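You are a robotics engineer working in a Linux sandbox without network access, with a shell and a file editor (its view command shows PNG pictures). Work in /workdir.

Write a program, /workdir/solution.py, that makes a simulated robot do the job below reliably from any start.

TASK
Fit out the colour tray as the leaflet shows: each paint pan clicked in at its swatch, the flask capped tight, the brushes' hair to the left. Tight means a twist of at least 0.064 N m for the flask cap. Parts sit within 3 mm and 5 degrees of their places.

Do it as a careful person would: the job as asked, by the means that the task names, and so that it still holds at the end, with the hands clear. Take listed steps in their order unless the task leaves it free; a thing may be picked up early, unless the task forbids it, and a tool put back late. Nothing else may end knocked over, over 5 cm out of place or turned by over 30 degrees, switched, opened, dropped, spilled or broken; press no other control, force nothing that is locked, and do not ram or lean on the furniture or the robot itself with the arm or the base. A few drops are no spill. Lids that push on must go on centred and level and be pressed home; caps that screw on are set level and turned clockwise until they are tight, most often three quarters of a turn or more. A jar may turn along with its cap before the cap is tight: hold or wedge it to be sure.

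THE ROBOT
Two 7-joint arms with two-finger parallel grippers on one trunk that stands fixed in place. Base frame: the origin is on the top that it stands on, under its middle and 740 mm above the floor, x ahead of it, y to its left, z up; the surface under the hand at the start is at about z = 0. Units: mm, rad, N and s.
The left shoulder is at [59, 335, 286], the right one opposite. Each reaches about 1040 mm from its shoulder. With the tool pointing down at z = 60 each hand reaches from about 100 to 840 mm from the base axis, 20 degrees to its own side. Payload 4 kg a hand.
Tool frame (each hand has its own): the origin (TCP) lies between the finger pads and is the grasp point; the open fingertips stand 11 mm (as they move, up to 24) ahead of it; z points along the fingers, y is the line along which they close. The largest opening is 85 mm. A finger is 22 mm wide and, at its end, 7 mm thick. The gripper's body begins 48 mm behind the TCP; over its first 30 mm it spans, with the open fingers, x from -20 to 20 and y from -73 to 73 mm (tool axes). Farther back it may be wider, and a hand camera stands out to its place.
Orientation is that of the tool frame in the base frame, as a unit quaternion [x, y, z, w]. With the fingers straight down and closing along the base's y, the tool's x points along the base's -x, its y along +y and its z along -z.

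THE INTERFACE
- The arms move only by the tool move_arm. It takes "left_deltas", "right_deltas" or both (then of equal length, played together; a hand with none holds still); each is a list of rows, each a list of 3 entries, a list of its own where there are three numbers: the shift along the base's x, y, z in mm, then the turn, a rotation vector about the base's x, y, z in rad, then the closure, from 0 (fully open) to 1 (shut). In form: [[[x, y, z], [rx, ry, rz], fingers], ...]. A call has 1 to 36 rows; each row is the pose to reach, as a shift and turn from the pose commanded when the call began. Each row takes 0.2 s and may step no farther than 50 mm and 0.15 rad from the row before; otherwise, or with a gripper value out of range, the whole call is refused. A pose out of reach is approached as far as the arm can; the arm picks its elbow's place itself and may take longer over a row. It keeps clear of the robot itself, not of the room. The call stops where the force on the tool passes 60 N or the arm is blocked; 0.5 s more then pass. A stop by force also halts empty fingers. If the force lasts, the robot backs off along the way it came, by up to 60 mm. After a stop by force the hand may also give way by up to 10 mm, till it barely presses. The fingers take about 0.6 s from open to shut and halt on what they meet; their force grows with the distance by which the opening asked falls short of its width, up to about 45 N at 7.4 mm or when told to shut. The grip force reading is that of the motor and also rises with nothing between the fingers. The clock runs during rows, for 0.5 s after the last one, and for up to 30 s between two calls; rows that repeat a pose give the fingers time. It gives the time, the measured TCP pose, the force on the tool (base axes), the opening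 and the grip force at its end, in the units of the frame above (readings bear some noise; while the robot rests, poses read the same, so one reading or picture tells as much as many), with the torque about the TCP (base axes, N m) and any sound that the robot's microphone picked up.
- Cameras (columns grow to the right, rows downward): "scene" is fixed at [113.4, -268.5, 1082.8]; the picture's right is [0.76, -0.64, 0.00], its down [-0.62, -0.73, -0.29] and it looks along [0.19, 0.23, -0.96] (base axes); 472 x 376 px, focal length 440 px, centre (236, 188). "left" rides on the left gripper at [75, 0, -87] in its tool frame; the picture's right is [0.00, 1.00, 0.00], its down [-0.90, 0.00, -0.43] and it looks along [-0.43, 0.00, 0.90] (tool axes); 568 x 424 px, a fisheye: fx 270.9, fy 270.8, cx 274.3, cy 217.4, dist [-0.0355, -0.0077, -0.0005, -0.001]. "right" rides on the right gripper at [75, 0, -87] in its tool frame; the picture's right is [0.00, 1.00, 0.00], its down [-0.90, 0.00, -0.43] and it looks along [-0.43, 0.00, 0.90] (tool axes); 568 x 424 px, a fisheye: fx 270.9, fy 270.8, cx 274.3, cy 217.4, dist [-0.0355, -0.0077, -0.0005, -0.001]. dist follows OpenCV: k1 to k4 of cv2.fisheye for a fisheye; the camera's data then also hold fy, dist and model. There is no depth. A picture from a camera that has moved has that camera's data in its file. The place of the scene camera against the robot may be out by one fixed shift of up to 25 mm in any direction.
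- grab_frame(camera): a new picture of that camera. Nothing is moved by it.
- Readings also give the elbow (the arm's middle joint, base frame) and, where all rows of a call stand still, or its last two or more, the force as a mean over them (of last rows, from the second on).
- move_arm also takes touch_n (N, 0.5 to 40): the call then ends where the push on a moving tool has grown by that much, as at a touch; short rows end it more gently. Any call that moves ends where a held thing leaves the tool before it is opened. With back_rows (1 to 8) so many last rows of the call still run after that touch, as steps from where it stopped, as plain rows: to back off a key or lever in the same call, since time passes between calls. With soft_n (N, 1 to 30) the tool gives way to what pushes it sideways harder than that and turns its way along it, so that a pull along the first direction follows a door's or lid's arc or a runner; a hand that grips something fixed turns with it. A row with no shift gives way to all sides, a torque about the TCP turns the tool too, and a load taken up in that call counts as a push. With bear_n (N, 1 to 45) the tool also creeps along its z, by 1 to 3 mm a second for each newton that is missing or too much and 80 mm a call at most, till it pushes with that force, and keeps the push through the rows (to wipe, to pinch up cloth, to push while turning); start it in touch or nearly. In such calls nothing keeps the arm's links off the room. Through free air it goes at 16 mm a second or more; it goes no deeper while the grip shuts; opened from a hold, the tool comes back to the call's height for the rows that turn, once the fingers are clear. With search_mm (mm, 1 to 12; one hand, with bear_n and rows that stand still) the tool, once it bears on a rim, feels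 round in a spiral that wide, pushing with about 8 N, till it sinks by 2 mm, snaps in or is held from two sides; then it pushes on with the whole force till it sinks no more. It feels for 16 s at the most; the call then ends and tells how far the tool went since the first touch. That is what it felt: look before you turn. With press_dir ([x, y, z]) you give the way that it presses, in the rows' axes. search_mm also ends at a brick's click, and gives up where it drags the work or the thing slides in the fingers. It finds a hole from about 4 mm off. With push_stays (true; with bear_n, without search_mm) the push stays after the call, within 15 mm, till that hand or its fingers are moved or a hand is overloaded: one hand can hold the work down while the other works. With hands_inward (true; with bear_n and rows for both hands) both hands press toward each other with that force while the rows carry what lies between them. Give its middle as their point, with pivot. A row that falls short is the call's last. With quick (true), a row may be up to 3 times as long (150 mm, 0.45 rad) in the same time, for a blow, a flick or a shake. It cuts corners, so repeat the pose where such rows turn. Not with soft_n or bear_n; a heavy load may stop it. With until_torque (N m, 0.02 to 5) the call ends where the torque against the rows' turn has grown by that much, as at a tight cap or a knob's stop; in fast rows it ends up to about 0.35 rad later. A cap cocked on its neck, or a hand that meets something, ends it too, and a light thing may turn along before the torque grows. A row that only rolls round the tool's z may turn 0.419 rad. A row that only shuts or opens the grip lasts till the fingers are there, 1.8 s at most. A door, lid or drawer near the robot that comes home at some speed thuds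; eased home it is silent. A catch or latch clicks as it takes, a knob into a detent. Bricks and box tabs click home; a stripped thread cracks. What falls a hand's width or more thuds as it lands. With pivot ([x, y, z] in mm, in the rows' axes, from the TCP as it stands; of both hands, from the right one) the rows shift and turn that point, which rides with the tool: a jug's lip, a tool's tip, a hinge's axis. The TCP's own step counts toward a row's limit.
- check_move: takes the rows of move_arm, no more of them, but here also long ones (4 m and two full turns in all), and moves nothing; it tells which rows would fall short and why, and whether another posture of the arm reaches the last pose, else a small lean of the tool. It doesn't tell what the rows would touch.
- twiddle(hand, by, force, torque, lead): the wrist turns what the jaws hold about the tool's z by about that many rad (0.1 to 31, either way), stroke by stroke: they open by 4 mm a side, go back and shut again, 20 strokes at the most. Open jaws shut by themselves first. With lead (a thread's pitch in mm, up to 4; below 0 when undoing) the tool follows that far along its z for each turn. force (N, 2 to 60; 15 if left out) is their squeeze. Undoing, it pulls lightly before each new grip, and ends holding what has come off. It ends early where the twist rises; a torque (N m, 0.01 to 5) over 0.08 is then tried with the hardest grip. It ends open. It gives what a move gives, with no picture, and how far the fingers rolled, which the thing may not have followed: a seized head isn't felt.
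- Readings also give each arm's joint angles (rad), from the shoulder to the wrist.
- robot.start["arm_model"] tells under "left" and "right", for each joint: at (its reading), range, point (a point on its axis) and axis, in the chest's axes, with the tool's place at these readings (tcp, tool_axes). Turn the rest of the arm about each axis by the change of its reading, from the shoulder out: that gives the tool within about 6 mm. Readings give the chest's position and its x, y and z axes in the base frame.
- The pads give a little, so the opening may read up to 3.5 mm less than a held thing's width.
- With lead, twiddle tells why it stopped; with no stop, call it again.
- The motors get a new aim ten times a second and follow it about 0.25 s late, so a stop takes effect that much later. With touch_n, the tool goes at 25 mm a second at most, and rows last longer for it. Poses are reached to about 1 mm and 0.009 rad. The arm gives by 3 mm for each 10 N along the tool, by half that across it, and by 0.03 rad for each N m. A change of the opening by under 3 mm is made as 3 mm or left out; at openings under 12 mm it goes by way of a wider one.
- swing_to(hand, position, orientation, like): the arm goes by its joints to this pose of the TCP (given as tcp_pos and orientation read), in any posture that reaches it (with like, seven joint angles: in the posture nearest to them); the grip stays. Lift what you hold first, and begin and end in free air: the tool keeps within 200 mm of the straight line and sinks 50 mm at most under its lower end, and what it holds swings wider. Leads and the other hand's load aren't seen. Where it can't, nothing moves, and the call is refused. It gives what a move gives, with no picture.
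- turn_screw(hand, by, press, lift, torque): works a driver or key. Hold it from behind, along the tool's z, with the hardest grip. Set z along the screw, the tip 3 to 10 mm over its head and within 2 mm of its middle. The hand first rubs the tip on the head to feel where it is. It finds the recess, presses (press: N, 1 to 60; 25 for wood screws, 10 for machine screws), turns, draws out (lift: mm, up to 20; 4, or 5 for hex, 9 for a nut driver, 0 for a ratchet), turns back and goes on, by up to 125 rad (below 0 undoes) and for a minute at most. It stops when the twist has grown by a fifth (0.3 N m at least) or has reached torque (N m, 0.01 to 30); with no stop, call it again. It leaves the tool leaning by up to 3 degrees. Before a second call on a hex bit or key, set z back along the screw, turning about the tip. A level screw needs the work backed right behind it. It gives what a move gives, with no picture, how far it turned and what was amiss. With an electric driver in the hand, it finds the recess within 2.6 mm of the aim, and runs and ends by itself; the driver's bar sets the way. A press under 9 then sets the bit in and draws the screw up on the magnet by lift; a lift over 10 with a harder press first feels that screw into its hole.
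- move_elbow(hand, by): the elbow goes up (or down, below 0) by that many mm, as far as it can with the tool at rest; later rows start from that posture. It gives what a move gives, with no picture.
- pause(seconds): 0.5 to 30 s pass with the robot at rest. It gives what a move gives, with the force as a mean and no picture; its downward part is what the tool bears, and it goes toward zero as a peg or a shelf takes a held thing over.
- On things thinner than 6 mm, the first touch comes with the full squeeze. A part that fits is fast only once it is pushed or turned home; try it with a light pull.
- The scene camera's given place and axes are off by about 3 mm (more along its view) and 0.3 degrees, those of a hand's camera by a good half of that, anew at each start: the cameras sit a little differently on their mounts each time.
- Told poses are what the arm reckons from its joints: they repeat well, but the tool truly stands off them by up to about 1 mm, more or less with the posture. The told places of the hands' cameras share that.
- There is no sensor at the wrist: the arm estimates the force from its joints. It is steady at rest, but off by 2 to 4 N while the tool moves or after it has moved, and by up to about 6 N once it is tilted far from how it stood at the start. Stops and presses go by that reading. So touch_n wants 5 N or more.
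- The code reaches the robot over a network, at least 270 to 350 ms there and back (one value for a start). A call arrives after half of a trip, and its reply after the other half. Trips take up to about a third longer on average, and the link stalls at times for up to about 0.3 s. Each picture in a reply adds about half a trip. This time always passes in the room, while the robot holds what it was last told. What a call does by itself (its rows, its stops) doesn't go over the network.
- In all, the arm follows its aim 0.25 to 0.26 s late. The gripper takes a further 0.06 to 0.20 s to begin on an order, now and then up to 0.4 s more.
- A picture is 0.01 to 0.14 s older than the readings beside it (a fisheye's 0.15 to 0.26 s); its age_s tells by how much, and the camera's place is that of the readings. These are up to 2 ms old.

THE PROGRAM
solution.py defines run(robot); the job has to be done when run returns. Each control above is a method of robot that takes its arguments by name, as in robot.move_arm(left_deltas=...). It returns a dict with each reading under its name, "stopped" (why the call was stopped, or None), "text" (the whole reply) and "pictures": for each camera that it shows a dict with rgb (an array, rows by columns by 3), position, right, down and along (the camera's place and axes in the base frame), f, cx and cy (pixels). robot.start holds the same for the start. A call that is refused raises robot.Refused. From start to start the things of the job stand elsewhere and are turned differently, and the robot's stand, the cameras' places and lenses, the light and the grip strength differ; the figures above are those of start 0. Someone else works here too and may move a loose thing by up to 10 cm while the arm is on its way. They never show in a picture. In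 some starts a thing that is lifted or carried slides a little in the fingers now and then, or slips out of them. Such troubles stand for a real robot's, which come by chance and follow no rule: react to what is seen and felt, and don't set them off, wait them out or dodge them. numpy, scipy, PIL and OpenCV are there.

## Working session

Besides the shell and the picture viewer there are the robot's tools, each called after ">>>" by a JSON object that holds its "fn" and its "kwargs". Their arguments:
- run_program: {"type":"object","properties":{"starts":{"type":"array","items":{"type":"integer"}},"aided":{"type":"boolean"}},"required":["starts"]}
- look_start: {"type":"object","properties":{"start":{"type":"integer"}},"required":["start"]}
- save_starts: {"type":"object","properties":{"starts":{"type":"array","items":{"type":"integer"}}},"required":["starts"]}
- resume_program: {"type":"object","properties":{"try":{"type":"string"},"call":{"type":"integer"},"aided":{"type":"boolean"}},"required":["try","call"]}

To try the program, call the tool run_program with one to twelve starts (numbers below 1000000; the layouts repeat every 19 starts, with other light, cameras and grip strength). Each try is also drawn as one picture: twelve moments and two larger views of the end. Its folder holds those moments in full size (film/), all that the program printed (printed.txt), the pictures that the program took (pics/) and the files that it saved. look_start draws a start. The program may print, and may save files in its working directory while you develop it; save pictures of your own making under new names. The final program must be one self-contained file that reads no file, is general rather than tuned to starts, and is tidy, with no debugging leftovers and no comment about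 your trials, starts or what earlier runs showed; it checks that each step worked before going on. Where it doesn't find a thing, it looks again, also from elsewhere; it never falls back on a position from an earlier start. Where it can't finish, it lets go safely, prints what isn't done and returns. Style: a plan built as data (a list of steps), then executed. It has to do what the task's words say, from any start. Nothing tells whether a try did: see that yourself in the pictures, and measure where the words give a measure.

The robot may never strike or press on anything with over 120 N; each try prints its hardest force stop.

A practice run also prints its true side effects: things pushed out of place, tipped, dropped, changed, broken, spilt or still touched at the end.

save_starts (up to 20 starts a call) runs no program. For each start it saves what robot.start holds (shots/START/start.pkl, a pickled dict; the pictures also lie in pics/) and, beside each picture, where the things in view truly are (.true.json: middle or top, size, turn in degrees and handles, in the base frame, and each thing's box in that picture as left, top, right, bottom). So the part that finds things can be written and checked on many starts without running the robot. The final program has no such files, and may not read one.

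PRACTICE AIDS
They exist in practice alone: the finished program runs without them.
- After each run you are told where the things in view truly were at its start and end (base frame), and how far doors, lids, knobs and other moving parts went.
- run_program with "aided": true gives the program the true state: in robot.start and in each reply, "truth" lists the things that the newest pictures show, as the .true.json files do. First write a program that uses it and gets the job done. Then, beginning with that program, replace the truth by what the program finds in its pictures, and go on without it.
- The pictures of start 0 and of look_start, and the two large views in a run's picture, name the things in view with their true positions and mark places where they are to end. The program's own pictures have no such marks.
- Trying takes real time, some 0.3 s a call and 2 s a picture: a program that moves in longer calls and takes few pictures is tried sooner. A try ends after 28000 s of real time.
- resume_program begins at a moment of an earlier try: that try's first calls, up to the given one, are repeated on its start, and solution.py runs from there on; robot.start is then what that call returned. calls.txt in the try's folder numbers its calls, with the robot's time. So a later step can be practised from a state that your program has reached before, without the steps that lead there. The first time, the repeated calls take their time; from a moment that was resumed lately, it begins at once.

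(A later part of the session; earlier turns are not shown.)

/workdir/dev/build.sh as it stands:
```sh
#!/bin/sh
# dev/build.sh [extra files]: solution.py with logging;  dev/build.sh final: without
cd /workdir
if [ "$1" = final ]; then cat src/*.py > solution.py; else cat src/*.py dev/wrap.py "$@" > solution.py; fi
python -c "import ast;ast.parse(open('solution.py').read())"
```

>>> {"fn": "run_program", "kwargs": {"starts": [4000,4001,4002,4003,4004,4005,4006,4007,4008,4009]}}

```text
start 4000: the program ran to its end; ended at 680 s after 353 calls; force stops 0; side effects: none; picture: runs/047_start4000/film.png
truly, at the start (base frame, mm): colour tray middle [331.0, -150.0, 17.0], turned -92.0 degrees; square water flask middle [93.0, -142.0, 26.0], turned -162.0 degrees; brass dipper cup middle [490.0, -345.0, 14.0], turned 55.0 degrees; brass dipper cup middle [196.0, -432.0, 14.0], turned -60.0 degrees; putty eraser middle [341.0, -448.0, 8.0], turned 22.0 degrees; china mixing tile middle [533.0, -457.0, 8.0], turned -47.0 degrees; red pocket brush middle [510.0, -119.0, 16.0], turned -91.0 degrees; blue pocket brush middle [473.0, -118.0, 16.0], turned -91.0 degrees; yellow paint pan middle [260.0, 41.0, 6.0], turned -103.0 degrees; orange paint pan middle [190.0, 214.0, 6.0], turned 167.0 degrees; red paint pan middle [506.0, -12.0, 6.0], turned -116.0 degrees; pink paint pan middle [335.0, 142.0, 6.0], turned 78.0 degrees; purple paint pan middle [520.0, 92.0, 6.0], turned -88.0 degrees; blue paint pan middle [97.0, 16.0, 6.0], turned 157.0 degrees; teal paint pan middle [240.0, 177.0, 6.0], turned -31.0 degrees; green paint pan middle [449.0, 159.0, 6.0], turned -98.0 degrees
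truly, at the end (base frame, mm): colour tray middle [326.0, -145.0, 17.0], turned -90.0 degrees; square water flask middle [387.0, -207.0, 40.0], turned -92.0 degrees; brass dipper cup middle [329.0, -267.0, 29.0], turned 55.0 degrees; brass dipper cup middle [386.0, -266.0, 28.0], turned 142.0 degrees; putty eraser middle [329.0, -207.0, 22.0], turned 90.0 degrees; china mixing tile middle [267.0, -238.0, 22.0], turned 90.0 degrees; red pocket brush middle [277.0, -91.0, 30.0], turned -90.0 degrees; blue pocket brush middle [248.0, -92.0, 29.0], turned -90.0 degrees; yellow paint pan middle [381.0, -13.0, 20.0], turned -90.0 degrees; orange paint pan middle [381.0, -42.0, 20.0], turned 91.0 degrees; red paint pan middle [381.0, -71.0, 20.0], turned -90.0 degrees; pink paint pan middle [381.0, -100.0, 20.0], turned -90.0 degrees; purple paint pan middle [381.0, -129.0, 20.0], turned -90.0 degrees; blue paint pan middle [382.0, -158.0, 20.0], turned 90.0 degrees; teal paint pan middle [327.0, -13.0, 20.0], turned -89.0 degrees; green paint pan middle [327.0, -42.0, 20.0], turned -89.0 degrees

start 4001: the program ran to its end; ended at 749 s after 396 calls; force stops 0; side effects: none; picture: runs/047_start4001/film.png
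truly, at the start (base frame, mm): colour tray middle [259.0, -21.0, 17.0], turned 1.0 degrees; square water flask middle [217.0, -248.0, 26.0], turned 13.0 degrees; brass dipper cup middle [351.0, -174.0, 14.0], turned -58.0 degrees; brass dipper cup middle [392.0, -260.0, 14.0], turned 126.0 degrees; putty eraser middle [196.0, -179.0, 8.0], turned 52.0 degrees; china mixing tile middle [546.0, -371.0, 8.0], turned 48.0 degrees; red pocket brush middle [499.0, -80.0, 16.0], turned -83.0 degrees; blue pocket brush middle [462.0, -84.0, 16.0], turned -83.0 degrees; yellow paint pan middle [374.0, 167.0, 6.0], turned -103.0 degrees; orange paint pan middle [104.0, 140.0, 6.0], turned 15.0 degrees; red paint pan middle [466.0, 123.0, 6.0], turned -59.0 degrees; pink paint pan middle [236.0, 191.0, 6.0], turned -137.0 degrees; purple paint pan middle [570.0, 188.0, 6.0], turned -8.0 degrees; blue paint pan middle [229.0, 122.0, 6.0], turned 154.0 degrees; teal paint pan middle [287.0, 206.0, 6.0], turned -117.0 degrees; green paint pan middle [485.0, 207.0, 6.0], turned -102.0 degrees
truly, at the end (base frame, mm): colour tray middle [260.0, -17.0, 17.0], turned 0.0 degrees; square water flask middle [321.0, 43.0, 40.0], turned -2.0 degrees; brass dipper cup middle [382.0, 44.0, 28.0], turned -36.0 degrees; brass dipper cup middle [382.0, -15.0, 28.0], turned 149.0 degrees; putty eraser middle [321.0, -15.0, 22.0], turned 1.0 degrees; china mixing tile middle [354.0, -76.0, 22.0], turned -179.0 degrees; red pocket brush middle [205.0, -67.0, 29.0], turned 0.0 degrees; blue pocket brush middle [206.0, -96.0, 29.0], turned 0.0 degrees; yellow paint pan middle [128.0, 37.0, 20.0], turned -179.0 degrees; orange paint pan middle [157.0, 37.0, 20.0], turned -179.0 degrees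; red paint pan middle [186.0, 37.0, 20.0], turned -179.0 degrees; pink paint pan middle [215.0, 37.0, 20.0], turned -180.0 degrees; purple paint pan middle [244.0, 37.0, 20.0], turned 1.0 degrees; blue paint pan middle [273.0, 38.0, 20.0], turned -179.0 degrees; teal paint pan middle [128.0, -17.0, 20.0], turned -180.0 degrees; green paint pan middle [157.0, -17.0, 20.0], turned 1.0 degrees
orange pan: it is not where it was seen; trying again
green pan: the fingers did not close on it; trying again
green pan: the fingers did not close on it; trying again

start 4002: the program ran to its end; ended at 846 s after 408 calls; force stops 0; side effects: none; picture: runs/047_start4002/film.png
truly, at the start (base frame, mm): colour tray middle [242.0, -96.0, 17.0], turned -90.0 degrees; square water flask middle [-27.0, -106.0, 26.0], turned -45.0 degrees; brass dipper cup middle [301.0, -319.0, 14.0], turned -92.0 degrees; brass dipper cup middle [484.0, -338.0, 14.0], turned 24.0 degrees; putty eraser middle [407.0, -242.0, 8.0], turned 77.0 degrees; china mixing tile middle [132.0, -494.0, 8.0], turned 26.0 degrees; red pocket brush middle [410.0, -80.0, 16.0], turned -91.0 degrees; blue pocket brush middle [373.0, -79.0, 16.0], turned -91.0 degrees; yellow paint pan middle [374.0, 81.0, 6.0], turned 103.0 degrees; orange paint pan middle [-1.0, 218.0, 6.0], turned 139.0 degrees; red paint pan middle [276.0, 189.0, 6.0], turned -80.0 degrees; pink paint pan middle [169.0, 126.0, 6.0], turned -143.0 degrees; purple paint pan middle [447.0, 249.0, 6.0], turned -59.0 degrees; blue paint pan middle [99.0, 82.0, 6.0], turned 108.0 degrees; teal paint pan middle [155.0, 211.0, 6.0], turned 28.0 degrees; green paint pan middle [361.0, 203.0, 6.0], turned 70.0 degrees
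truly, at the end (base frame, mm): colour tray middle [239.0, -93.0, 17.0], turned -90.0 degrees; square water flask middle [299.0, -155.0, 40.0], turned -92.0 degrees; brass dipper cup middle [241.0, -214.0, 28.0], turned 110.0 degrees; brass dipper cup middle [299.0, -214.0, 28.0], turned -155.0 degrees; putty eraser middle [241.0, -155.0, 22.0], turned -90.0 degrees; china mixing tile middle [180.0, -188.0, 22.0], turned -90.0 degrees; red pocket brush middle [188.0, -38.0, 29.0], turned -90.0 degrees; blue pocket brush middle [160.0, -38.0, 29.0], turned -90.0 degrees; yellow paint pan middle [293.0, 39.0, 20.0], turned 90.0 degrees; orange paint pan middle [293.0, 10.0, 20.0], turned -90.0 degrees; red paint pan middle [293.0, -19.0, 20.0], turned -90.0 degrees; pink paint pan middle [293.0, -48.0, 20.0], turned 90.0 degrees; purple paint pan middle [293.0, -77.0, 20.0], turned -90.0 degrees; blue paint pan middle [294.0, -106.0, 20.0], turned 90.0 degrees; teal paint pan middle [239.0, 39.0, 20.0], turned -89.0 degrees; green paint pan middle [239.0, 10.0, 20.0], turned 90.0 degrees

start 4003: the program ran to its end; ended at 1255 s after 734 calls; force stops 0; side effects: none; picture: runs/047_start4003/film.png
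truly, at the start (base frame, mm): colour tray middle [320.0, 11.0, 17.0], turned -85.0 degrees; square water flask middle [94.0, -42.0, 26.0], turned -114.0 degrees; brass dipper cup middle [379.0, -359.0, 14.0], turned 116.0 degrees; brass dipper cup middle [391.0, -291.0, 14.0], turned -49.0 degrees; putty eraser middle [285.0, -356.0, 8.0], turned -78.0 degrees; china mixing tile middle [407.0, -209.0, 8.0], turned 178.0 degrees; red pocket brush middle [505.0, 20.0, 16.0], turned -83.0 degrees; blue pocket brush middle [468.0, 16.0, 16.0], turned -83.0 degrees; yellow paint pan middle [370.0, 282.0, 6.0], turned -79.0 degrees; orange paint pan middle [102.0, 264.0, 6.0], turned -79.0 degrees; red paint pan middle [450.0, 238.0, 6.0], turned -107.0 degrees; pink paint pan middle [258.0, 303.0, 6.0], turned -98.0 degrees; purple paint pan middle [559.0, 285.0, 6.0], turned -34.0 degrees; blue paint pan middle [87.0, 143.0, 6.0], turned 157.0 degrees; teal paint pan middle [316.0, 348.0, 6.0], turned -172.0 degrees; green paint pan middle [462.0, 307.0, 6.0], turned -126.0 degrees
truly, at the end (base frame, mm): colour tray middle [319.0, 8.0, 17.0], turned -84.0 degrees; square water flask middle [386.0, -46.0, 40.0], turned 5.0 degrees; brass dipper cup middle [335.0, -112.0, 28.0], turned 142.0 degrees; brass dipper cup middle [393.0, -106.0, 28.0], turned 2.0 degrees; putty eraser middle [328.0, -53.0, 22.0], turned -83.0 degrees; china mixing tile middle [270.0, -92.0, 22.0], turned -84.0 degrees; red pocket brush middle [264.0, 57.0, 29.0], turned -84.0 degrees; blue pocket brush middle [235.0, 54.0, 30.0], turned -84.0 degrees; yellow paint pan middle [359.0, 146.0, 20.0], turned -83.0 degrees; orange paint pan middle [362.0, 117.0, 20.0], turned 97.0 degrees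; red paint pan middle [365.0, 88.0, 20.0], turned -84.0 degrees; pink paint pan middle [369.0, 59.0, 20.0], turned -84.0 degrees; purple paint pan middle [372.0, 30.0, 20.0], turned -84.0 degrees; blue paint pan middle [375.0, 2.0, 20.0], turned 96.0 degrees; teal paint pan middle [305.0, 140.0, 20.0], turned 96.0 degrees; green paint pan middle [308.0, 111.0, 20.0], turned -84.0 degrees
orange pan: it slipped out of the fingers; trying again
pink pan: it is not where it was seen; trying again
pink pan: it slipped out of the fingers; trying again
blue pan: it slipped out of the fingers; trying again
teal pan: it slipped out of the fingers; trying again
teal pan: it slipped out of the fingers; trying again
front cup: it could not be seated; trying again
blue brush: it is not at its place at the check

start 4004: the program ran to its end; ended at 595 s after 314 calls; force stops 0; side effects: none; picture: runs/047_start4004/film.png
truly, at the start (base frame, mm): colour tray middle [347.0, -72.0, 17.0], turned -90.0 degrees; square water flask middle [179.0, -199.0, 26.0], turned 122.0 degrees; brass dipper cup middle [344.0, -349.0, 14.0], turned 45.0 degrees; brass dipper cup middle [424.0, -287.0, 14.0], turned -111.0 degrees; putty eraser middle [490.0, -224.0, 8.0], turned -85.0 degrees; china mixing tile middle [441.0, -450.0, 8.0], turned -91.0 degrees; red pocket brush middle [515.0, -85.0, 16.0], turned -91.0 degrees; blue pocket brush middle [478.0, -84.0, 16.0], turned -91.0 degrees; yellow paint pan middle [402.0, 170.0, 6.0], turned -90.0 degrees; orange paint pan middle [151.0, 225.0, 6.0], turned -2.0 degrees; red paint pan middle [510.0, 86.0, 6.0], turned -116.0 degrees; pink paint pan middle [342.0, 166.0, 6.0], turned -89.0 degrees; purple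 paint pan middle [546.0, 304.0, 6.0], turned 84.0 degrees; blue paint pan middle [160.0, 54.0, 6.0], turned -92.0 degrees; teal paint pan middle [281.0, 164.0, 6.0], turned 71.0 degrees; green paint pan middle [460.0, 177.0, 6.0], turned 163.0 degrees
truly, at the end (base frame, mm): colour tray middle [342.0, -68.0, 17.0], turned -90.0 degrees; square water flask middle [401.0, -131.0, 40.0], turned 88.0 degrees; brass dipper cup middle [343.0, -190.0, 28.0], turned 67.0 degrees; brass dipper cup middle [400.0, -190.0, 28.0], turned -86.0 degrees; putty eraser middle [343.0, -130.0, 22.0], turned 90.0 degrees; china mixing tile middle [282.0, -162.0, 22.0], turned -90.0 degrees; red pocket brush middle [292.0, -13.0, 29.0], turned -90.0 degrees; blue pocket brush middle [263.0, -13.0, 29.0], turned -90.0 degrees; yellow paint pan middle [398.0, 64.0, 20.0], turned -90.0 degrees; orange paint pan middle [397.0, 35.0, 20.0], turned 90.0 degrees; red paint pan middle [397.0, 6.0, 20.0], turned -90.0 degrees; pink paint pan middle [397.0, -23.0, 20.0], turned -90.0 degrees; purple paint pan middle [397.0, -52.0, 20.0], turned 90.0 degrees; blue paint pan middle [397.0, -81.0, 20.0], turned -90.0 degrees; teal paint pan middle [344.0, 64.0, 20.0], turned 90.0 degrees; green paint pan middle [343.0, 35.0, 20.0], turned 90.0 degrees

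start 4005: the program ran to its end; ended at 714 s after 375 calls; force stops 1, the hardest at 60 N; side effects: none; picture: runs/047_start4005/film.png
truly, at the start (base frame, mm): colour tray middle [308.0, -96.0, 17.0], turned -93.0 degrees; square water flask middle [307.0, -377.0, 26.0], turned -103.0 degrees; brass dipper cup middle [143.0, -24.0, 14.0], turned -160.0 degrees; brass dipper cup middle [124.0, -267.0, 14.0], turned -179.0 degrees; putty eraser middle [396.0, -360.0, 8.0], turned 109.0 degrees; china mixing tile middle [297.0, -479.0, 8.0], turned 147.0 degrees; red pocket brush middle [506.0, 5.0, 16.0], turned -103.0 degrees; blue pocket brush middle [470.0, 13.0, 16.0], turned -103.0 degrees; yellow paint pan middle [249.0, 206.0, 6.0], turned -58.0 degrees; orange paint pan middle [86.0, 178.0, 6.0], turned -71.0 degrees; red paint pan middle [460.0, 131.0, 6.0], turned -81.0 degrees; pink paint pan middle [377.0, 174.0, 6.0], turned -61.0 degrees; purple paint pan middle [448.0, 316.0, 6.0], turned -81.0 degrees; blue paint pan middle [159.0, 55.0, 6.0], turned 12.0 degrees; teal paint pan middle [232.0, 117.0, 6.0], turned 107.0 degrees; green paint pan middle [466.0, 222.0, 6.0], turned 12.0 degrees
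truly, at the end (base frame, mm): colour tray middle [301.0, -100.0, 17.0], turned -93.0 degrees; square water flask middle [358.0, -165.0, 40.0], turned -95.0 degrees; brass dipper cup middle [355.0, -226.0, 28.0], turned -74.0 degrees; brass dipper cup middle [297.0, -222.0, 28.0], turned 162.0 degrees; putty eraser middle [300.0, -163.0, 22.0], turned -93.0 degrees; china mixing tile middle [236.0, -191.0, 22.0], turned -93.0 degrees; red pocket brush middle [254.0, -44.0, 29.0], turned -93.0 degrees; blue pocket brush middle [225.0, -43.0, 29.0], turned -93.0 degrees; yellow paint pan middle [362.0, 29.0, 20.0], turned -93.0 degrees; orange paint pan middle [361.0, 0.0, 20.0], turned -93.0 degrees; red paint pan middle [359.0, -29.0, 20.0], turned -92.0 degrees; pink paint pan middle [358.0, -58.0, 20.0], turned -93.0 degrees; purple paint pan middle [357.0, -87.0, 20.0], turned -93.0 degrees; blue paint pan middle [355.0, -116.0, 20.0], turned 87.0 degrees; teal paint pan middle [308.0, 31.0, 20.0], turned 87.0 degrees; green paint pan middle [307.0, 2.0, 20.0], turned -93.0 degrees
green pan: it slipped out of the fingers; trying again

start 4006: the program ran to its end; ended at 752 s after 424 calls; force stops 0; side effects: none; picture: runs/047_start4006/film.png
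truly, at the start (base frame, mm): colour tray middle [346.0, 24.0, 17.0], turned -90.0 degrees; square water flask middle [347.0, -232.0, 26.0], turned -17.0 degrees; brass dipper cup middle [184.0, 103.0, 14.0], turned -177.0 degrees; brass dipper cup middle [169.0, 33.0, 14.0], turned -82.0 degrees; putty eraser middle [257.0, -206.0, 8.0], turned 158.0 degrees; china mixing tile middle [437.0, -328.0, 8.0], turned 122.0 degrees; red pocket brush middle [519.0, 20.0, 16.0], turned -90.0 degrees; blue pocket brush middle [482.0, 20.0, 16.0], turned -90.0 degrees; yellow paint pan middle [504.0, 170.0, 6.0], turned -71.0 degrees; orange paint pan middle [258.0, 369.0, 6.0], turned -128.0 degrees; red paint pan middle [434.0, 216.0, 6.0], turned -105.0 degrees; pink paint pan middle [257.0, 294.0, 6.0], turned -85.0 degrees; purple paint pan middle [431.0, 358.0, 6.0], turned 29.0 degrees; blue paint pan middle [163.0, 195.0, 6.0], turned 122.0 degrees; teal paint pan middle [318.0, 297.0, 6.0], turned -75.0 degrees; green paint pan middle [496.0, 229.0, 6.0], turned -108.0 degrees
truly, at the end (base frame, mm): colour tray middle [342.0, 26.0, 17.0], turned -89.0 degrees; square water flask middle [403.0, -36.0, 40.0], turned -1.0 degrees; brass dipper cup middle [346.0, -96.0, 28.0], turned 136.0 degrees; brass dipper cup middle [405.0, -96.0, 28.0], turned -104.0 degrees; putty eraser middle [345.0, -36.0, 22.0], turned -89.0 degrees; china mixing tile middle [283.0, -69.0, 22.0], turned -89.0 degrees; red pocket brush middle [292.0, 80.0, 29.0], turned -89.0 degrees; blue pocket brush middle [263.0, 80.0, 29.0], turned -89.0 degrees; yellow paint pan middle [395.0, 158.0, 20.0], turned -89.0 degrees; orange paint pan middle [396.0, 129.0, 20.0], turned 91.0 degrees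; red paint pan middle [396.0, 100.0, 20.0], turned -89.0 degrees; pink paint pan middle [397.0, 71.0, 20.0], turned -89.0 degrees; purple paint pan middle [397.0, 42.0, 20.0], turned -89.0 degrees; blue paint pan middle [398.0, 13.0, 20.0], turned 90.0 degrees; teal paint pan middle [341.0, 158.0, 20.0], turned -89.0 degrees; green paint pan middle [342.0, 129.0, 20.0], turned -89.0 degrees
buff pan: it slipped out of the fingers; trying again

start 4007: the program ran to its end; ended at 605 s after 330 calls; force stops 0; side effects: none; picture: runs/047_start4007/film.png
truly, at the start (base frame, mm): colour tray middle [338.0, -80.0, 17.0], turned -90.0 degrees; square water flask middle [148.0, -141.0, 26.0], turned 161.0 degrees; brass dipper cup middle [307.0, -378.0, 14.0], turned -49.0 degrees; brass dipper cup middle [516.0, -448.0, 14.0], turned 27.0 degrees; putty eraser middle [504.0, 52.0, 8.0], turned -83.0 degrees; china mixing tile middle [458.0, -315.0, 8.0], turned 127.0 degrees; red pocket brush middle [511.0, -90.0, 16.0], turned -90.0 degrees; blue pocket brush middle [474.0, -90.0, 16.0], turned -90.0 degrees; yellow paint pan middle [260.0, 106.0, 6.0], turned -93.0 degrees; orange paint pan middle [211.0, 223.0, 6.0], turned -16.0 degrees; red paint pan middle [368.0, 174.0, 6.0], turned -49.0 degrees; pink paint pan middle [307.0, 183.0, 6.0], turned -98.0 degrees; purple paint pan middle [474.0, 248.0, 6.0], turned -93.0 degrees; blue paint pan middle [113.0, 98.0, 6.0], turned 35.0 degrees; teal paint pan middle [267.0, 248.0, 6.0], turned 85.0 degrees; green paint pan middle [437.0, 190.0, 6.0], turned -72.0 degrees
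truly, at the end (base frame, mm): colour tray middle [335.0, -78.0, 17.0], turned -90.0 degrees; square water flask middle [394.0, -140.0, 40.0], turned 178.0 degrees; brass dipper cup middle [395.0, -200.0, 28.0], turned 18.0 degrees; brass dipper cup middle [337.0, -200.0, 28.0], turned -17.0 degrees; putty eraser middle [336.0, -139.0, 22.0], turned -90.0 degrees; china mixing tile middle [274.0, -171.0, 22.0], turned -90.0 degrees; red pocket brush middle [285.0, -23.0, 29.0], turned -90.0 degrees; blue pocket brush middle [256.0, -23.0, 29.0], turned -90.0 degrees; yellow paint pan middle [390.0, 54.0, 20.0], turned -90.0 degrees; orange paint pan middle [390.0, 25.0, 20.0], turned -90.0 degrees; red paint pan middle [390.0, -4.0, 20.0], turned -89.0 degrees; pink paint pan middle [390.0, -33.0, 20.0], turned -89.0 degrees; purple paint pan middle [390.0, -62.0, 20.0], turned -90.0 degrees; blue paint pan middle [390.0, -91.0, 20.0], turned 90.0 degrees; teal paint pan middle [336.0, 54.0, 20.0], turned -90.0 degrees; green paint pan middle [336.0, 25.0, 20.0], turned -90.0 degrees

start 4008: the program ran to its end; ended at 667 s after 353 calls; force stops 0; side effects: none; picture: runs/047_start4008/film.png
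truly, at the start (base frame, mm): colour tray middle [344.0, -89.0, 17.0], turned -89.0 degrees; square water flask middle [188.0, -343.0, 26.0], turned 73.0 degrees; brass dipper cup middle [145.0, -129.0, 14.0], turned 77.0 degrees; brass dipper cup middle [180.0, -216.0, 14.0], turned -119.0 degrees; putty eraser middle [307.0, -325.0, 8.0], turned 79.0 degrees; china mixing tile middle [536.0, -388.0, 8.0], turned 26.0 degrees; red pocket brush middle [519.0, -80.0, 16.0], turned -90.0 degrees; blue pocket brush middle [482.0, -80.0, 16.0], turned -90.0 degrees; yellow paint pan middle [369.0, 171.0, 6.0], turned -73.0 degrees; orange paint pan middle [188.0, 184.0, 6.0], turned 0.0 degrees; red paint pan middle [512.0, 51.0, 6.0], turned -122.0 degrees; pink paint pan middle [163.0, 136.0, 6.0], turned -3.0 degrees; purple paint pan middle [507.0, 271.0, 6.0], turned -149.0 degrees; blue paint pan middle [212.0, -50.0, 6.0], turned -56.0 degrees; teal paint pan middle [197.0, 248.0, 6.0], turned 154.0 degrees; green paint pan middle [475.0, 139.0, 6.0], turned -77.0 degrees
truly, at the end (base frame, mm): colour tray middle [338.0, -87.0, 17.0], turned -88.0 degrees; square water flask middle [400.0, -146.0, 40.0], turned 90.0 degrees; brass dipper cup middle [345.0, -209.0, 28.0], turned 104.0 degrees; brass dipper cup middle [402.0, -207.0, 28.0], turned -96.0 degrees; putty eraser middle [342.0, -148.0, 22.0], turned -88.0 degrees; china mixing tile middle [281.0, -182.0, 22.0], turned 92.0 degrees; red pocket brush middle [286.0, -34.0, 29.0], turned -88.0 degrees; blue pocket brush middle [258.0, -35.0, 29.0], turned -88.0 degrees; yellow paint pan middle [388.0, 47.0, 20.0], turned -88.0 degrees; orange paint pan middle [390.0, 18.0, 20.0], turned -88.0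 degrees; red paint pan middle [391.0, -11.0, 20.0], turned 92.0 degrees; pink paint pan middle [392.0, -40.0, 20.0], turned -88.0 degrees; purple paint pan middle [393.0, -69.0, 20.0], turned 92.0 degrees; blue paint pan middle [394.0, -98.0, 20.0], turned 92.0 degrees; teal paint pan middle [335.0, 45.0, 20.0], turned 91.0 degrees; green paint pan middle [336.0, 16.0, 20.0], turned -88.0 degrees
yellow pan: it is not where it was seen; trying again

start 4009: the program ran to its end; ended at 730 s after 373 calls; force stops 0; side effects: none; picture: runs/047_start4009/film.png
truly, at the start (base frame, mm): colour tray middle [332.0, -65.0, 17.0], turned -90.0 degrees; square water flask middle [259.0, -341.0, 26.0], turned -76.0 degrees; brass dipper cup middle [451.0, -264.0, 14.0], turned -44.0 degrees; brass dipper cup middle [146.0, -268.0, 14.0], turned -165.0 degrees; putty eraser middle [181.0, -158.0, 8.0], turned -20.0 degrees; china mixing tile middle [487.0, -407.0, 8.0], turned -135.0 degrees; red pocket brush middle [512.0, -81.0, 16.0], turned -86.0 degrees; blue pocket brush middle [475.0, -83.0, 16.0], turned -86.0 degrees; yellow paint pan middle [392.0, 165.0, 6.0], turned -83.0 degrees; orange paint pan middle [120.0, 162.0, 6.0], turned 12.0 degrees; red paint pan middle [510.0, 104.0, 6.0], turned 114.0 degrees; pink paint pan middle [262.0, 128.0, 6.0], turned -79.0 degrees; purple paint pan middle [392.0, 247.0, 6.0], turned 70.0 degrees; blue paint pan middle [107.0, 107.0, 6.0], turned -91.0 degrees; teal paint pan middle [238.0, 247.0, 6.0], turned 172.0 degrees; green paint pan middle [493.0, 203.0, 6.0], turned -136.0 degrees
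truly, at the end (base frame, mm): colour tray middle [332.0, -69.0, 17.0], turned -90.0 degrees; square water flask middle [391.0, -131.0, 40.0], turned -2.0 degrees; brass dipper cup middle [391.0, -191.0, 28.0], turned 1.0 degrees; brass dipper cup middle [334.0, -191.0, 28.0], turned -141.0 degrees; putty eraser middle [334.0, -131.0, 22.0], turned 90.0 degrees; china mixing tile middle [272.0, -163.0, 22.0], turned -90.0 degrees; red pocket brush middle [282.0, -16.0, 29.0], turned -90.0 degrees; blue pocket brush middle [253.0, -15.0, 29.0], turned -90.0 degrees; yellow paint pan middle [387.0, 63.0, 20.0], turned 90.0 degrees; orange paint pan middle [387.0, 34.0, 20.0], turned -91.0 degrees; red paint pan middle [387.0, 5.0, 20.0], turned 90.0 degrees; pink paint pan middle [387.0, -24.0, 20.0], turned -90.0 degrees; purple paint pan middle [387.0, -53.0, 20.0], turned 90.0 degrees; blue paint pan middle [387.0, -82.0, 20.0], turned -89.0 degrees; teal paint pan middle [333.0, 63.0, 20.0], turned 89.0 degrees; green paint pan middle [333.0, 34.0, 20.0], turned -90.0 degrees
yellow pan: it is not where it was seen; trying again
mixing tile: it could not be seated; trying again
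```

```bash
cd /workdir && timeout 500 python dev/endview.py 047; cat runs/047_start4005/calls.txt | head -5; cat dev/endview.py; cat dev/pics.py
```

```text
1 0.2 s check_move
2 2.7 s move_arm
3 5.5 s move_elbow
4 5.9 s check_move
5 8.2 s move_arm
# dev/endview.py RUNPREFIX...: for each run the last hand picture of the tray from above + the film's last frame
exec(open('dev/lib.py').read())
rows=[]
for pat in sys.argv[1:]:
  for d in sorted(glob.glob('runs/'+pat+'*')):
    ps=[p for p in sorted(glob.glob(d+'/pics/*.png'),key=lambda p:int(os.path.basename(p).split('_')[0])) if 'scene' not in p]
    filled=list(WELLS); best=None
    for p in ps[::-1][:5]:
        v=View(loadpic(p),12,np.zeros(6)); f=find_tray(v,filled)
        if f and (best is None or f.seen*f.share>best[0]): best=(f.seen*f.share,v,f)
    _,v,f=best; x,y=np.meshgrid(np.arange(-165,165,.8),np.arange(100,-100,-.8))
    P=Pose.flat(*f.pose.place[:2],0,f.pose.yaw).at(np.dstack([x,y,0*x+25]).reshape(-1,3)).reshape(*x.shape,3)
    a=v.sample(v.pixels(P)).clip(0,255).astype(np.uint8)[...,::-1].copy()
    fr=cv2.imread(sorted(glob.glob(d+'/film/*.png'))[-1])
    hs=cv2.cvtColor(fr,cv2.COLOR_BGR2HSV); m=((hs[...,1]>130)&(hs[...,2]>150)&(hs[...,0]>40)&(hs[...,0]<150)).astype(np.float32)
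    _,_,_,(cx,cy)=cv2.minMaxLoc(cv2.GaussianBlur(m,(0,0),20))
    b=cv2.resize(cv2.getRectSubPix(fr,(170,170),(cx+15,cy)),(250,250),interpolation=cv2.INTER_CUBIC)
    o=np.hstack([a,b]); cv2.putText(o,d.split('start')[1],(3,14),0,.5,(0,255,0),2); rows.append(o)
if len(rows)%2: rows.append(rows[0]*0)
cv2.imwrite('v/a.png',np.vstack([np.hstack(rows[k:k+2]) for k in range(0,len(rows),2)]))
# dev/pics.py RUN n n n ...: montage of the pictures taken at these logged call numbers
import sys,glob,re,os,cv2,numpy as np
d='/workdir/runs/'+sys.argv[1]; ps=[p for p in sorted(glob.glob(d+'/pics/*.png'),key=lambda p:int(os.path.basename(p).split('_')[0])) if not os.path.basename(p).startswith('000')]
ns=[int(m[1]) for m in re.finditer(r'^#(\d+) pic',open(d+'/log.txt').read(),re.M)]
ims=[]
for a in sys.argv[2:]:
    k=int(np.argmin(np.abs(np.array(ns)-int(a)))); im=cv2.imread(ps[k]); cv2.putText(im,str(ns[k]),(5,20),0,.7,(0,255,255),2); ims.append(im)
c=3 if len(ims)>4 or len(ims)==3 else min(2,len(ims))
while len(ims)%c: ims.append(ims[0]*0)
cv2.imwrite('/workdir/v/a.png',np.vstack([np.hstack(ims[k:k+c]) for k in range(0,len(ims),c)]))
```

View /workdir/v/a.png

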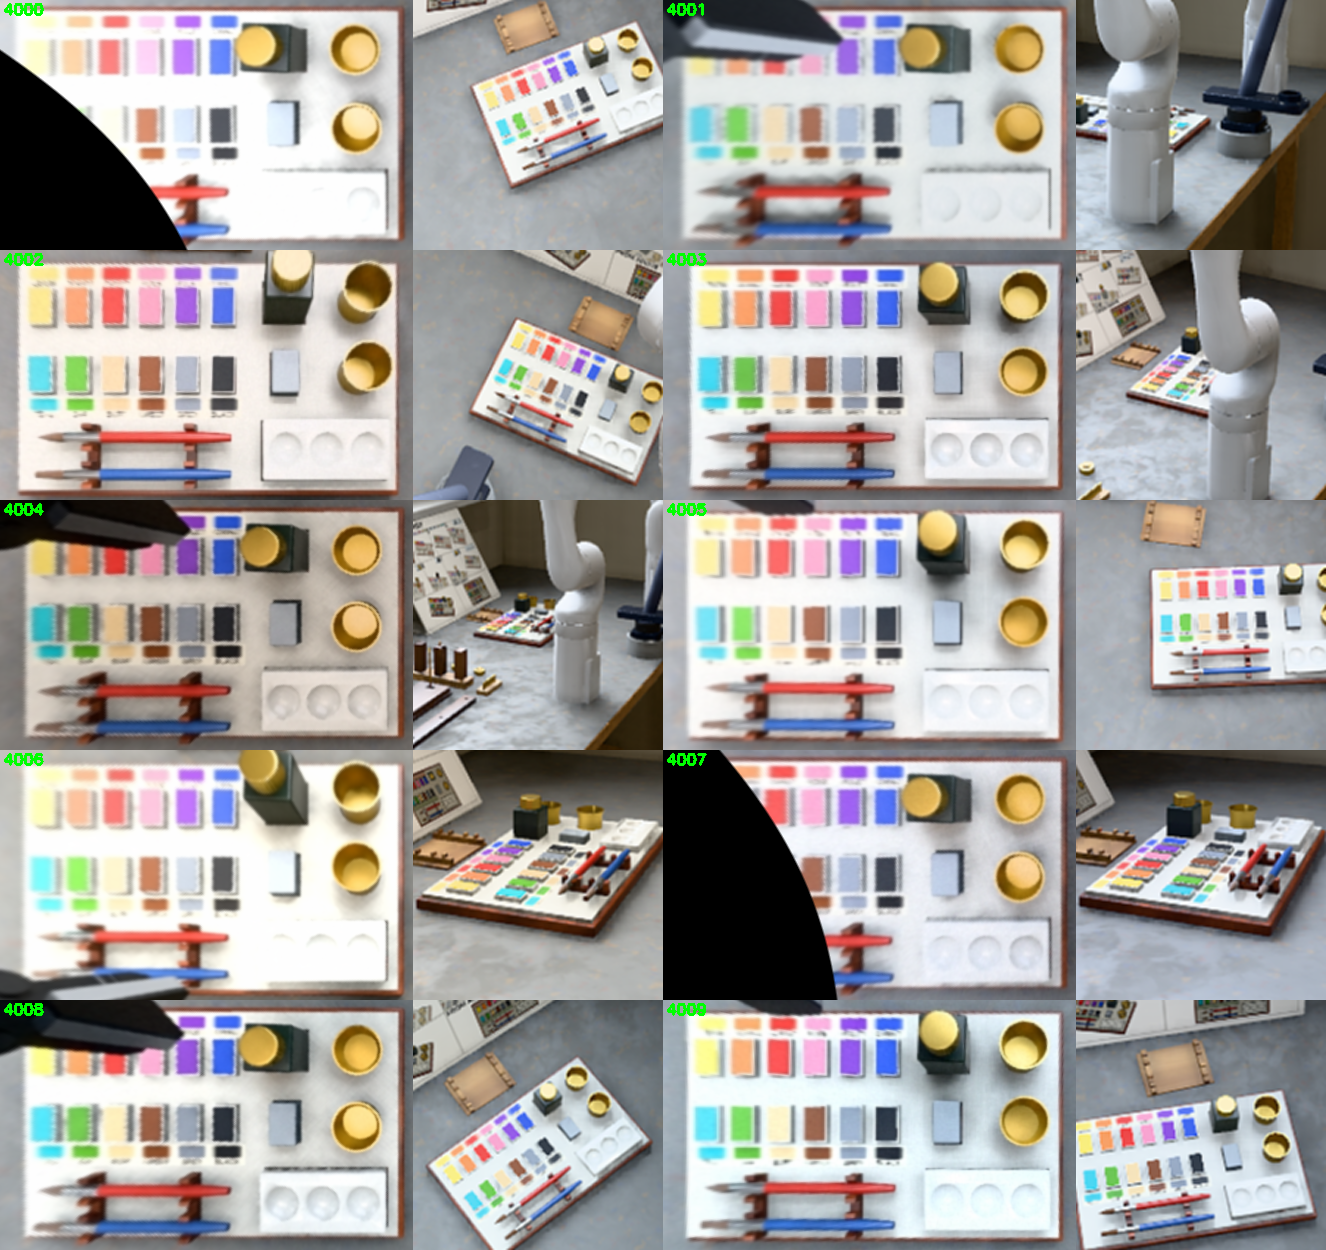

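```bash
cd /workdir && cp solution.py final_047.py && dev/build.sh
```

```text
(no output)
```

>>> {"fn": "run_program", "kwargs": {"starts": [4003,4005,4001]}}

```text
start 4003: the program ran to its end; ended at 701 s after 370 calls; force stops 0; side effects: none; picture: runs/048_start4003/film.png
truly, at the start (base frame, mm): colour tray middle [320.0, 11.0, 17.0], turned -85.0 degrees; square water flask middle [94.0, -42.0, 26.0], turned -114.0 degrees; brass dipper cup middle [379.0, -359.0, 14.0], turned 116.0 degrees; brass dipper cup middle [391.0, -291.0, 14.0], turned -49.0 degrees; putty eraser middle [285.0, -356.0, 8.0], turned -78.0 degrees; china mixing tile middle [407.0, -209.0, 8.0], turned 178.0 degrees; red pocket brush middle [505.0, 20.0, 16.0], turned -83.0 degrees; blue pocket brush middle [468.0, 16.0, 16.0], turned -83.0 degrees; yellow paint pan middle [370.0, 282.0, 6.0], turned -79.0 degrees; orange paint pan middle [102.0, 264.0, 6.0], turned -79.0 degrees; red paint pan middle [450.0, 238.0, 6.0], turned -107.0 degrees; pink paint pan middle [258.0, 303.0, 6.0], turned -98.0 degrees; purple paint pan middle [559.0, 285.0, 6.0], turned -34.0 degrees; blue paint pan middle [87.0, 143.0, 6.0], turned 157.0 degrees; teal paint pan middle [316.0, 348.0, 6.0], turned -172.0 degrees; green paint pan middle [462.0, 307.0, 6.0], turned -126.0 degrees
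truly, at the end (base frame, mm): colour tray middle [318.0, 9.0, 17.0], turned -86.0 degrees; square water flask middle [382.0, -49.0, 40.0], turned 2.0 degrees; brass dipper cup middle [328.0, -113.0, 28.0], turned 141.0 degrees; brass dipper cup middle [386.0, -109.0, 28.0], turned -1.0 degrees; putty eraser middle [325.0, -54.0, 22.0], turned -86.0 degrees; china mixing tile middle [266.0, -90.0, 22.0], turned -86.0 degrees; red pocket brush middle [265.0, 60.0, 29.0], turned -86.0 degrees; blue pocket brush middle [236.0, 57.0, 30.0], turned -86.0 degrees; yellow paint pan middle [364.0, 144.0, 20.0], turned -86.0 degrees; orange paint pan middle [366.0, 115.0, 20.0], turned -86.0 degrees; red paint pan middle [368.0, 86.0, 20.0], turned -85.0 degrees; pink paint pan middle [370.0, 57.0, 20.0], turned 94.0 degrees; purple paint pan middle [372.0, 28.0, 20.0], turned -86.0 degrees; blue paint pan middle [374.0, -1.0, 20.0], turned 93.0 degrees; teal paint pan middle [310.0, 140.0, 20.0], turned 94.0 degrees; green paint pan middle [312.0, 111.0, 20.0], turned -86.0 degrees
flask: it slipped out of the fingers; trying again

start 4005: the program ran to its end; ended at 765 s after 409 calls; force stops 0; side effects: none; picture: runs/048_start4005/film.png
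truly, at the start (base frame, mm): colour tray middle [308.0, -96.0, 17.0], turned -93.0 degrees; square water flask middle [307.0, -377.0, 26.0], turned -103.0 degrees; brass dipper cup middle [143.0, -24.0, 14.0], turned -160.0 degrees; brass dipper cup middle [124.0, -267.0, 14.0], turned -179.0 degrees; putty eraser middle [396.0, -360.0, 8.0], turned 109.0 degrees; china mixing tile middle [297.0, -479.0, 8.0], turned 147.0 degrees; red pocket brush middle [506.0, 5.0, 16.0], turned -103.0 degrees; blue pocket brush middle [470.0, 13.0, 16.0], turned -103.0 degrees; yellow paint pan middle [249.0, 206.0, 6.0], turned -58.0 degrees; orange paint pan middle [86.0, 178.0, 6.0], turned -71.0 degrees; red paint pan middle [460.0, 131.0, 6.0], turned -81.0 degrees; pink paint pan middle [377.0, 174.0, 6.0], turned -61.0 degrees; purple paint pan middle [448.0, 316.0, 6.0], turned -81.0 degrees; blue paint pan middle [159.0, 55.0, 6.0], turned 12.0 degrees; teal paint pan middle [232.0, 117.0, 6.0], turned 107.0 degrees; green paint pan middle [466.0, 222.0, 6.0], turned 12.0 degrees
truly, at the end (base frame, mm): colour tray middle [306.0, -99.0, 17.0], turned -93.0 degrees; square water flask middle [364.0, -163.0, 40.0], turned -95.0 degrees; brass dipper cup middle [361.0, -224.0, 28.0], turned -73.0 degrees; brass dipper cup middle [303.0, -221.0, 28.0], turned -137.0 degrees; putty eraser middle [306.0, -161.0, 22.0], turned 87.0 degrees; china mixing tile middle [242.0, -190.0, 22.0], turned -93.0 degrees; red pocket brush middle [259.0, -43.0, 29.0], turned -93.0 degrees; blue pocket brush middle [230.0, -41.0, 29.0], turned -93.0 degrees; yellow paint pan middle [367.0, 31.0, 20.0], turned 87.0 degrees; orange paint pan middle [366.0, 2.0, 20.0], turned -93.0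 degrees; red paint pan middle [364.0, -27.0, 20.0], turned -93.0 degrees; pink paint pan middle [363.0, -56.0, 20.0], turned -93.0 degrees; purple paint pan middle [362.0, -85.0, 20.0], turned -93.0 degrees; blue paint pan middle [361.0, -114.0, 20.0], turned 87.0 degrees; teal paint pan middle [313.0, 33.0, 20.0], turned 87.0 degrees; green paint pan middle [312.0, 4.0, 20.0], turned -93.0 degrees
yellow pan: it is not where it was seen; trying again
pink pan: it slipped out of the fingers; trying again

start 4001: the program ran to its end; ended at 671 s after 359 calls; force stops 0; side effects: none; picture: runs/048_start4001/film.png
truly, at the start (base frame, mm): colour tray middle [259.0, -21.0, 17.0], turned 1.0 degrees; square water flask middle [217.0, -248.0, 26.0], turned 13.0 degrees; brass dipper cup middle [351.0, -174.0, 14.0], turned -58.0 degrees; brass dipper cup middle [392.0, -260.0, 14.0], turned 126.0 degrees; putty eraser middle [196.0, -179.0, 8.0], turned 52.0 degrees; china mixing tile middle [546.0, -371.0, 8.0], turned 48.0 degrees; red pocket brush middle [499.0, -80.0, 16.0], turned -83.0 degrees; blue pocket brush middle [462.0, -84.0, 16.0], turned -83.0 degrees; yellow paint pan middle [374.0, 167.0, 6.0], turned -103.0 degrees; orange paint pan middle [104.0, 140.0, 6.0], turned 15.0 degrees; red paint pan middle [466.0, 123.0, 6.0], turned -59.0 degrees; pink paint pan middle [236.0, 191.0, 6.0], turned -137.0 degrees; purple paint pan middle [570.0, 188.0, 6.0], turned -8.0 degrees; blue paint pan middle [229.0, 122.0, 6.0], turned 154.0 degrees; teal paint pan middle [287.0, 206.0, 6.0], turned -117.0 degrees; green paint pan middle [485.0, 207.0, 6.0], turned -102.0 degrees
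truly, at the end (base frame, mm): colour tray middle [258.0, -20.0, 17.0], turned 1.0 degrees; square water flask middle [319.0, 41.0, 40.0], turned -1.0 degrees; brass dipper cup middle [378.0, 43.0, 28.0], turned -34.0 degrees; brass dipper cup middle [380.0, -15.0, 28.0], turned 167.0 degrees; putty eraser middle [320.0, -17.0, 22.0], turned 2.0 degrees; china mixing tile middle [353.0, -78.0, 22.0], turned -179.0 degrees; red pocket brush middle [204.0, -72.0, 29.0], turned 2.0 degrees; blue pocket brush middle [206.0, -100.0, 29.0], turned 1.0 degrees; yellow paint pan middle [125.0, 32.0, 20.0], turned -178.0 degrees; orange paint pan middle [154.0, 32.0, 20.0], turned 1.0 degrees; red paint pan middle [183.0, 33.0, 20.0], turned 1.0 degrees; pink paint pan middle [212.0, 34.0, 20.0], turned -179.0 degrees; purple paint pan middle [241.0, 34.0, 20.0], turned 2.0 degrees; blue paint pan middle [270.0, 35.0, 20.0], turned -177.0 degrees; teal paint pan middle [126.0, -22.0, 20.0], turned -178.0 degrees; green paint pan middle [155.0, -22.0, 20.0], turned -178.0 degrees
purple pan: the fingers did not close on it; trying again
front cup: it is not where it was seen; trying again
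```

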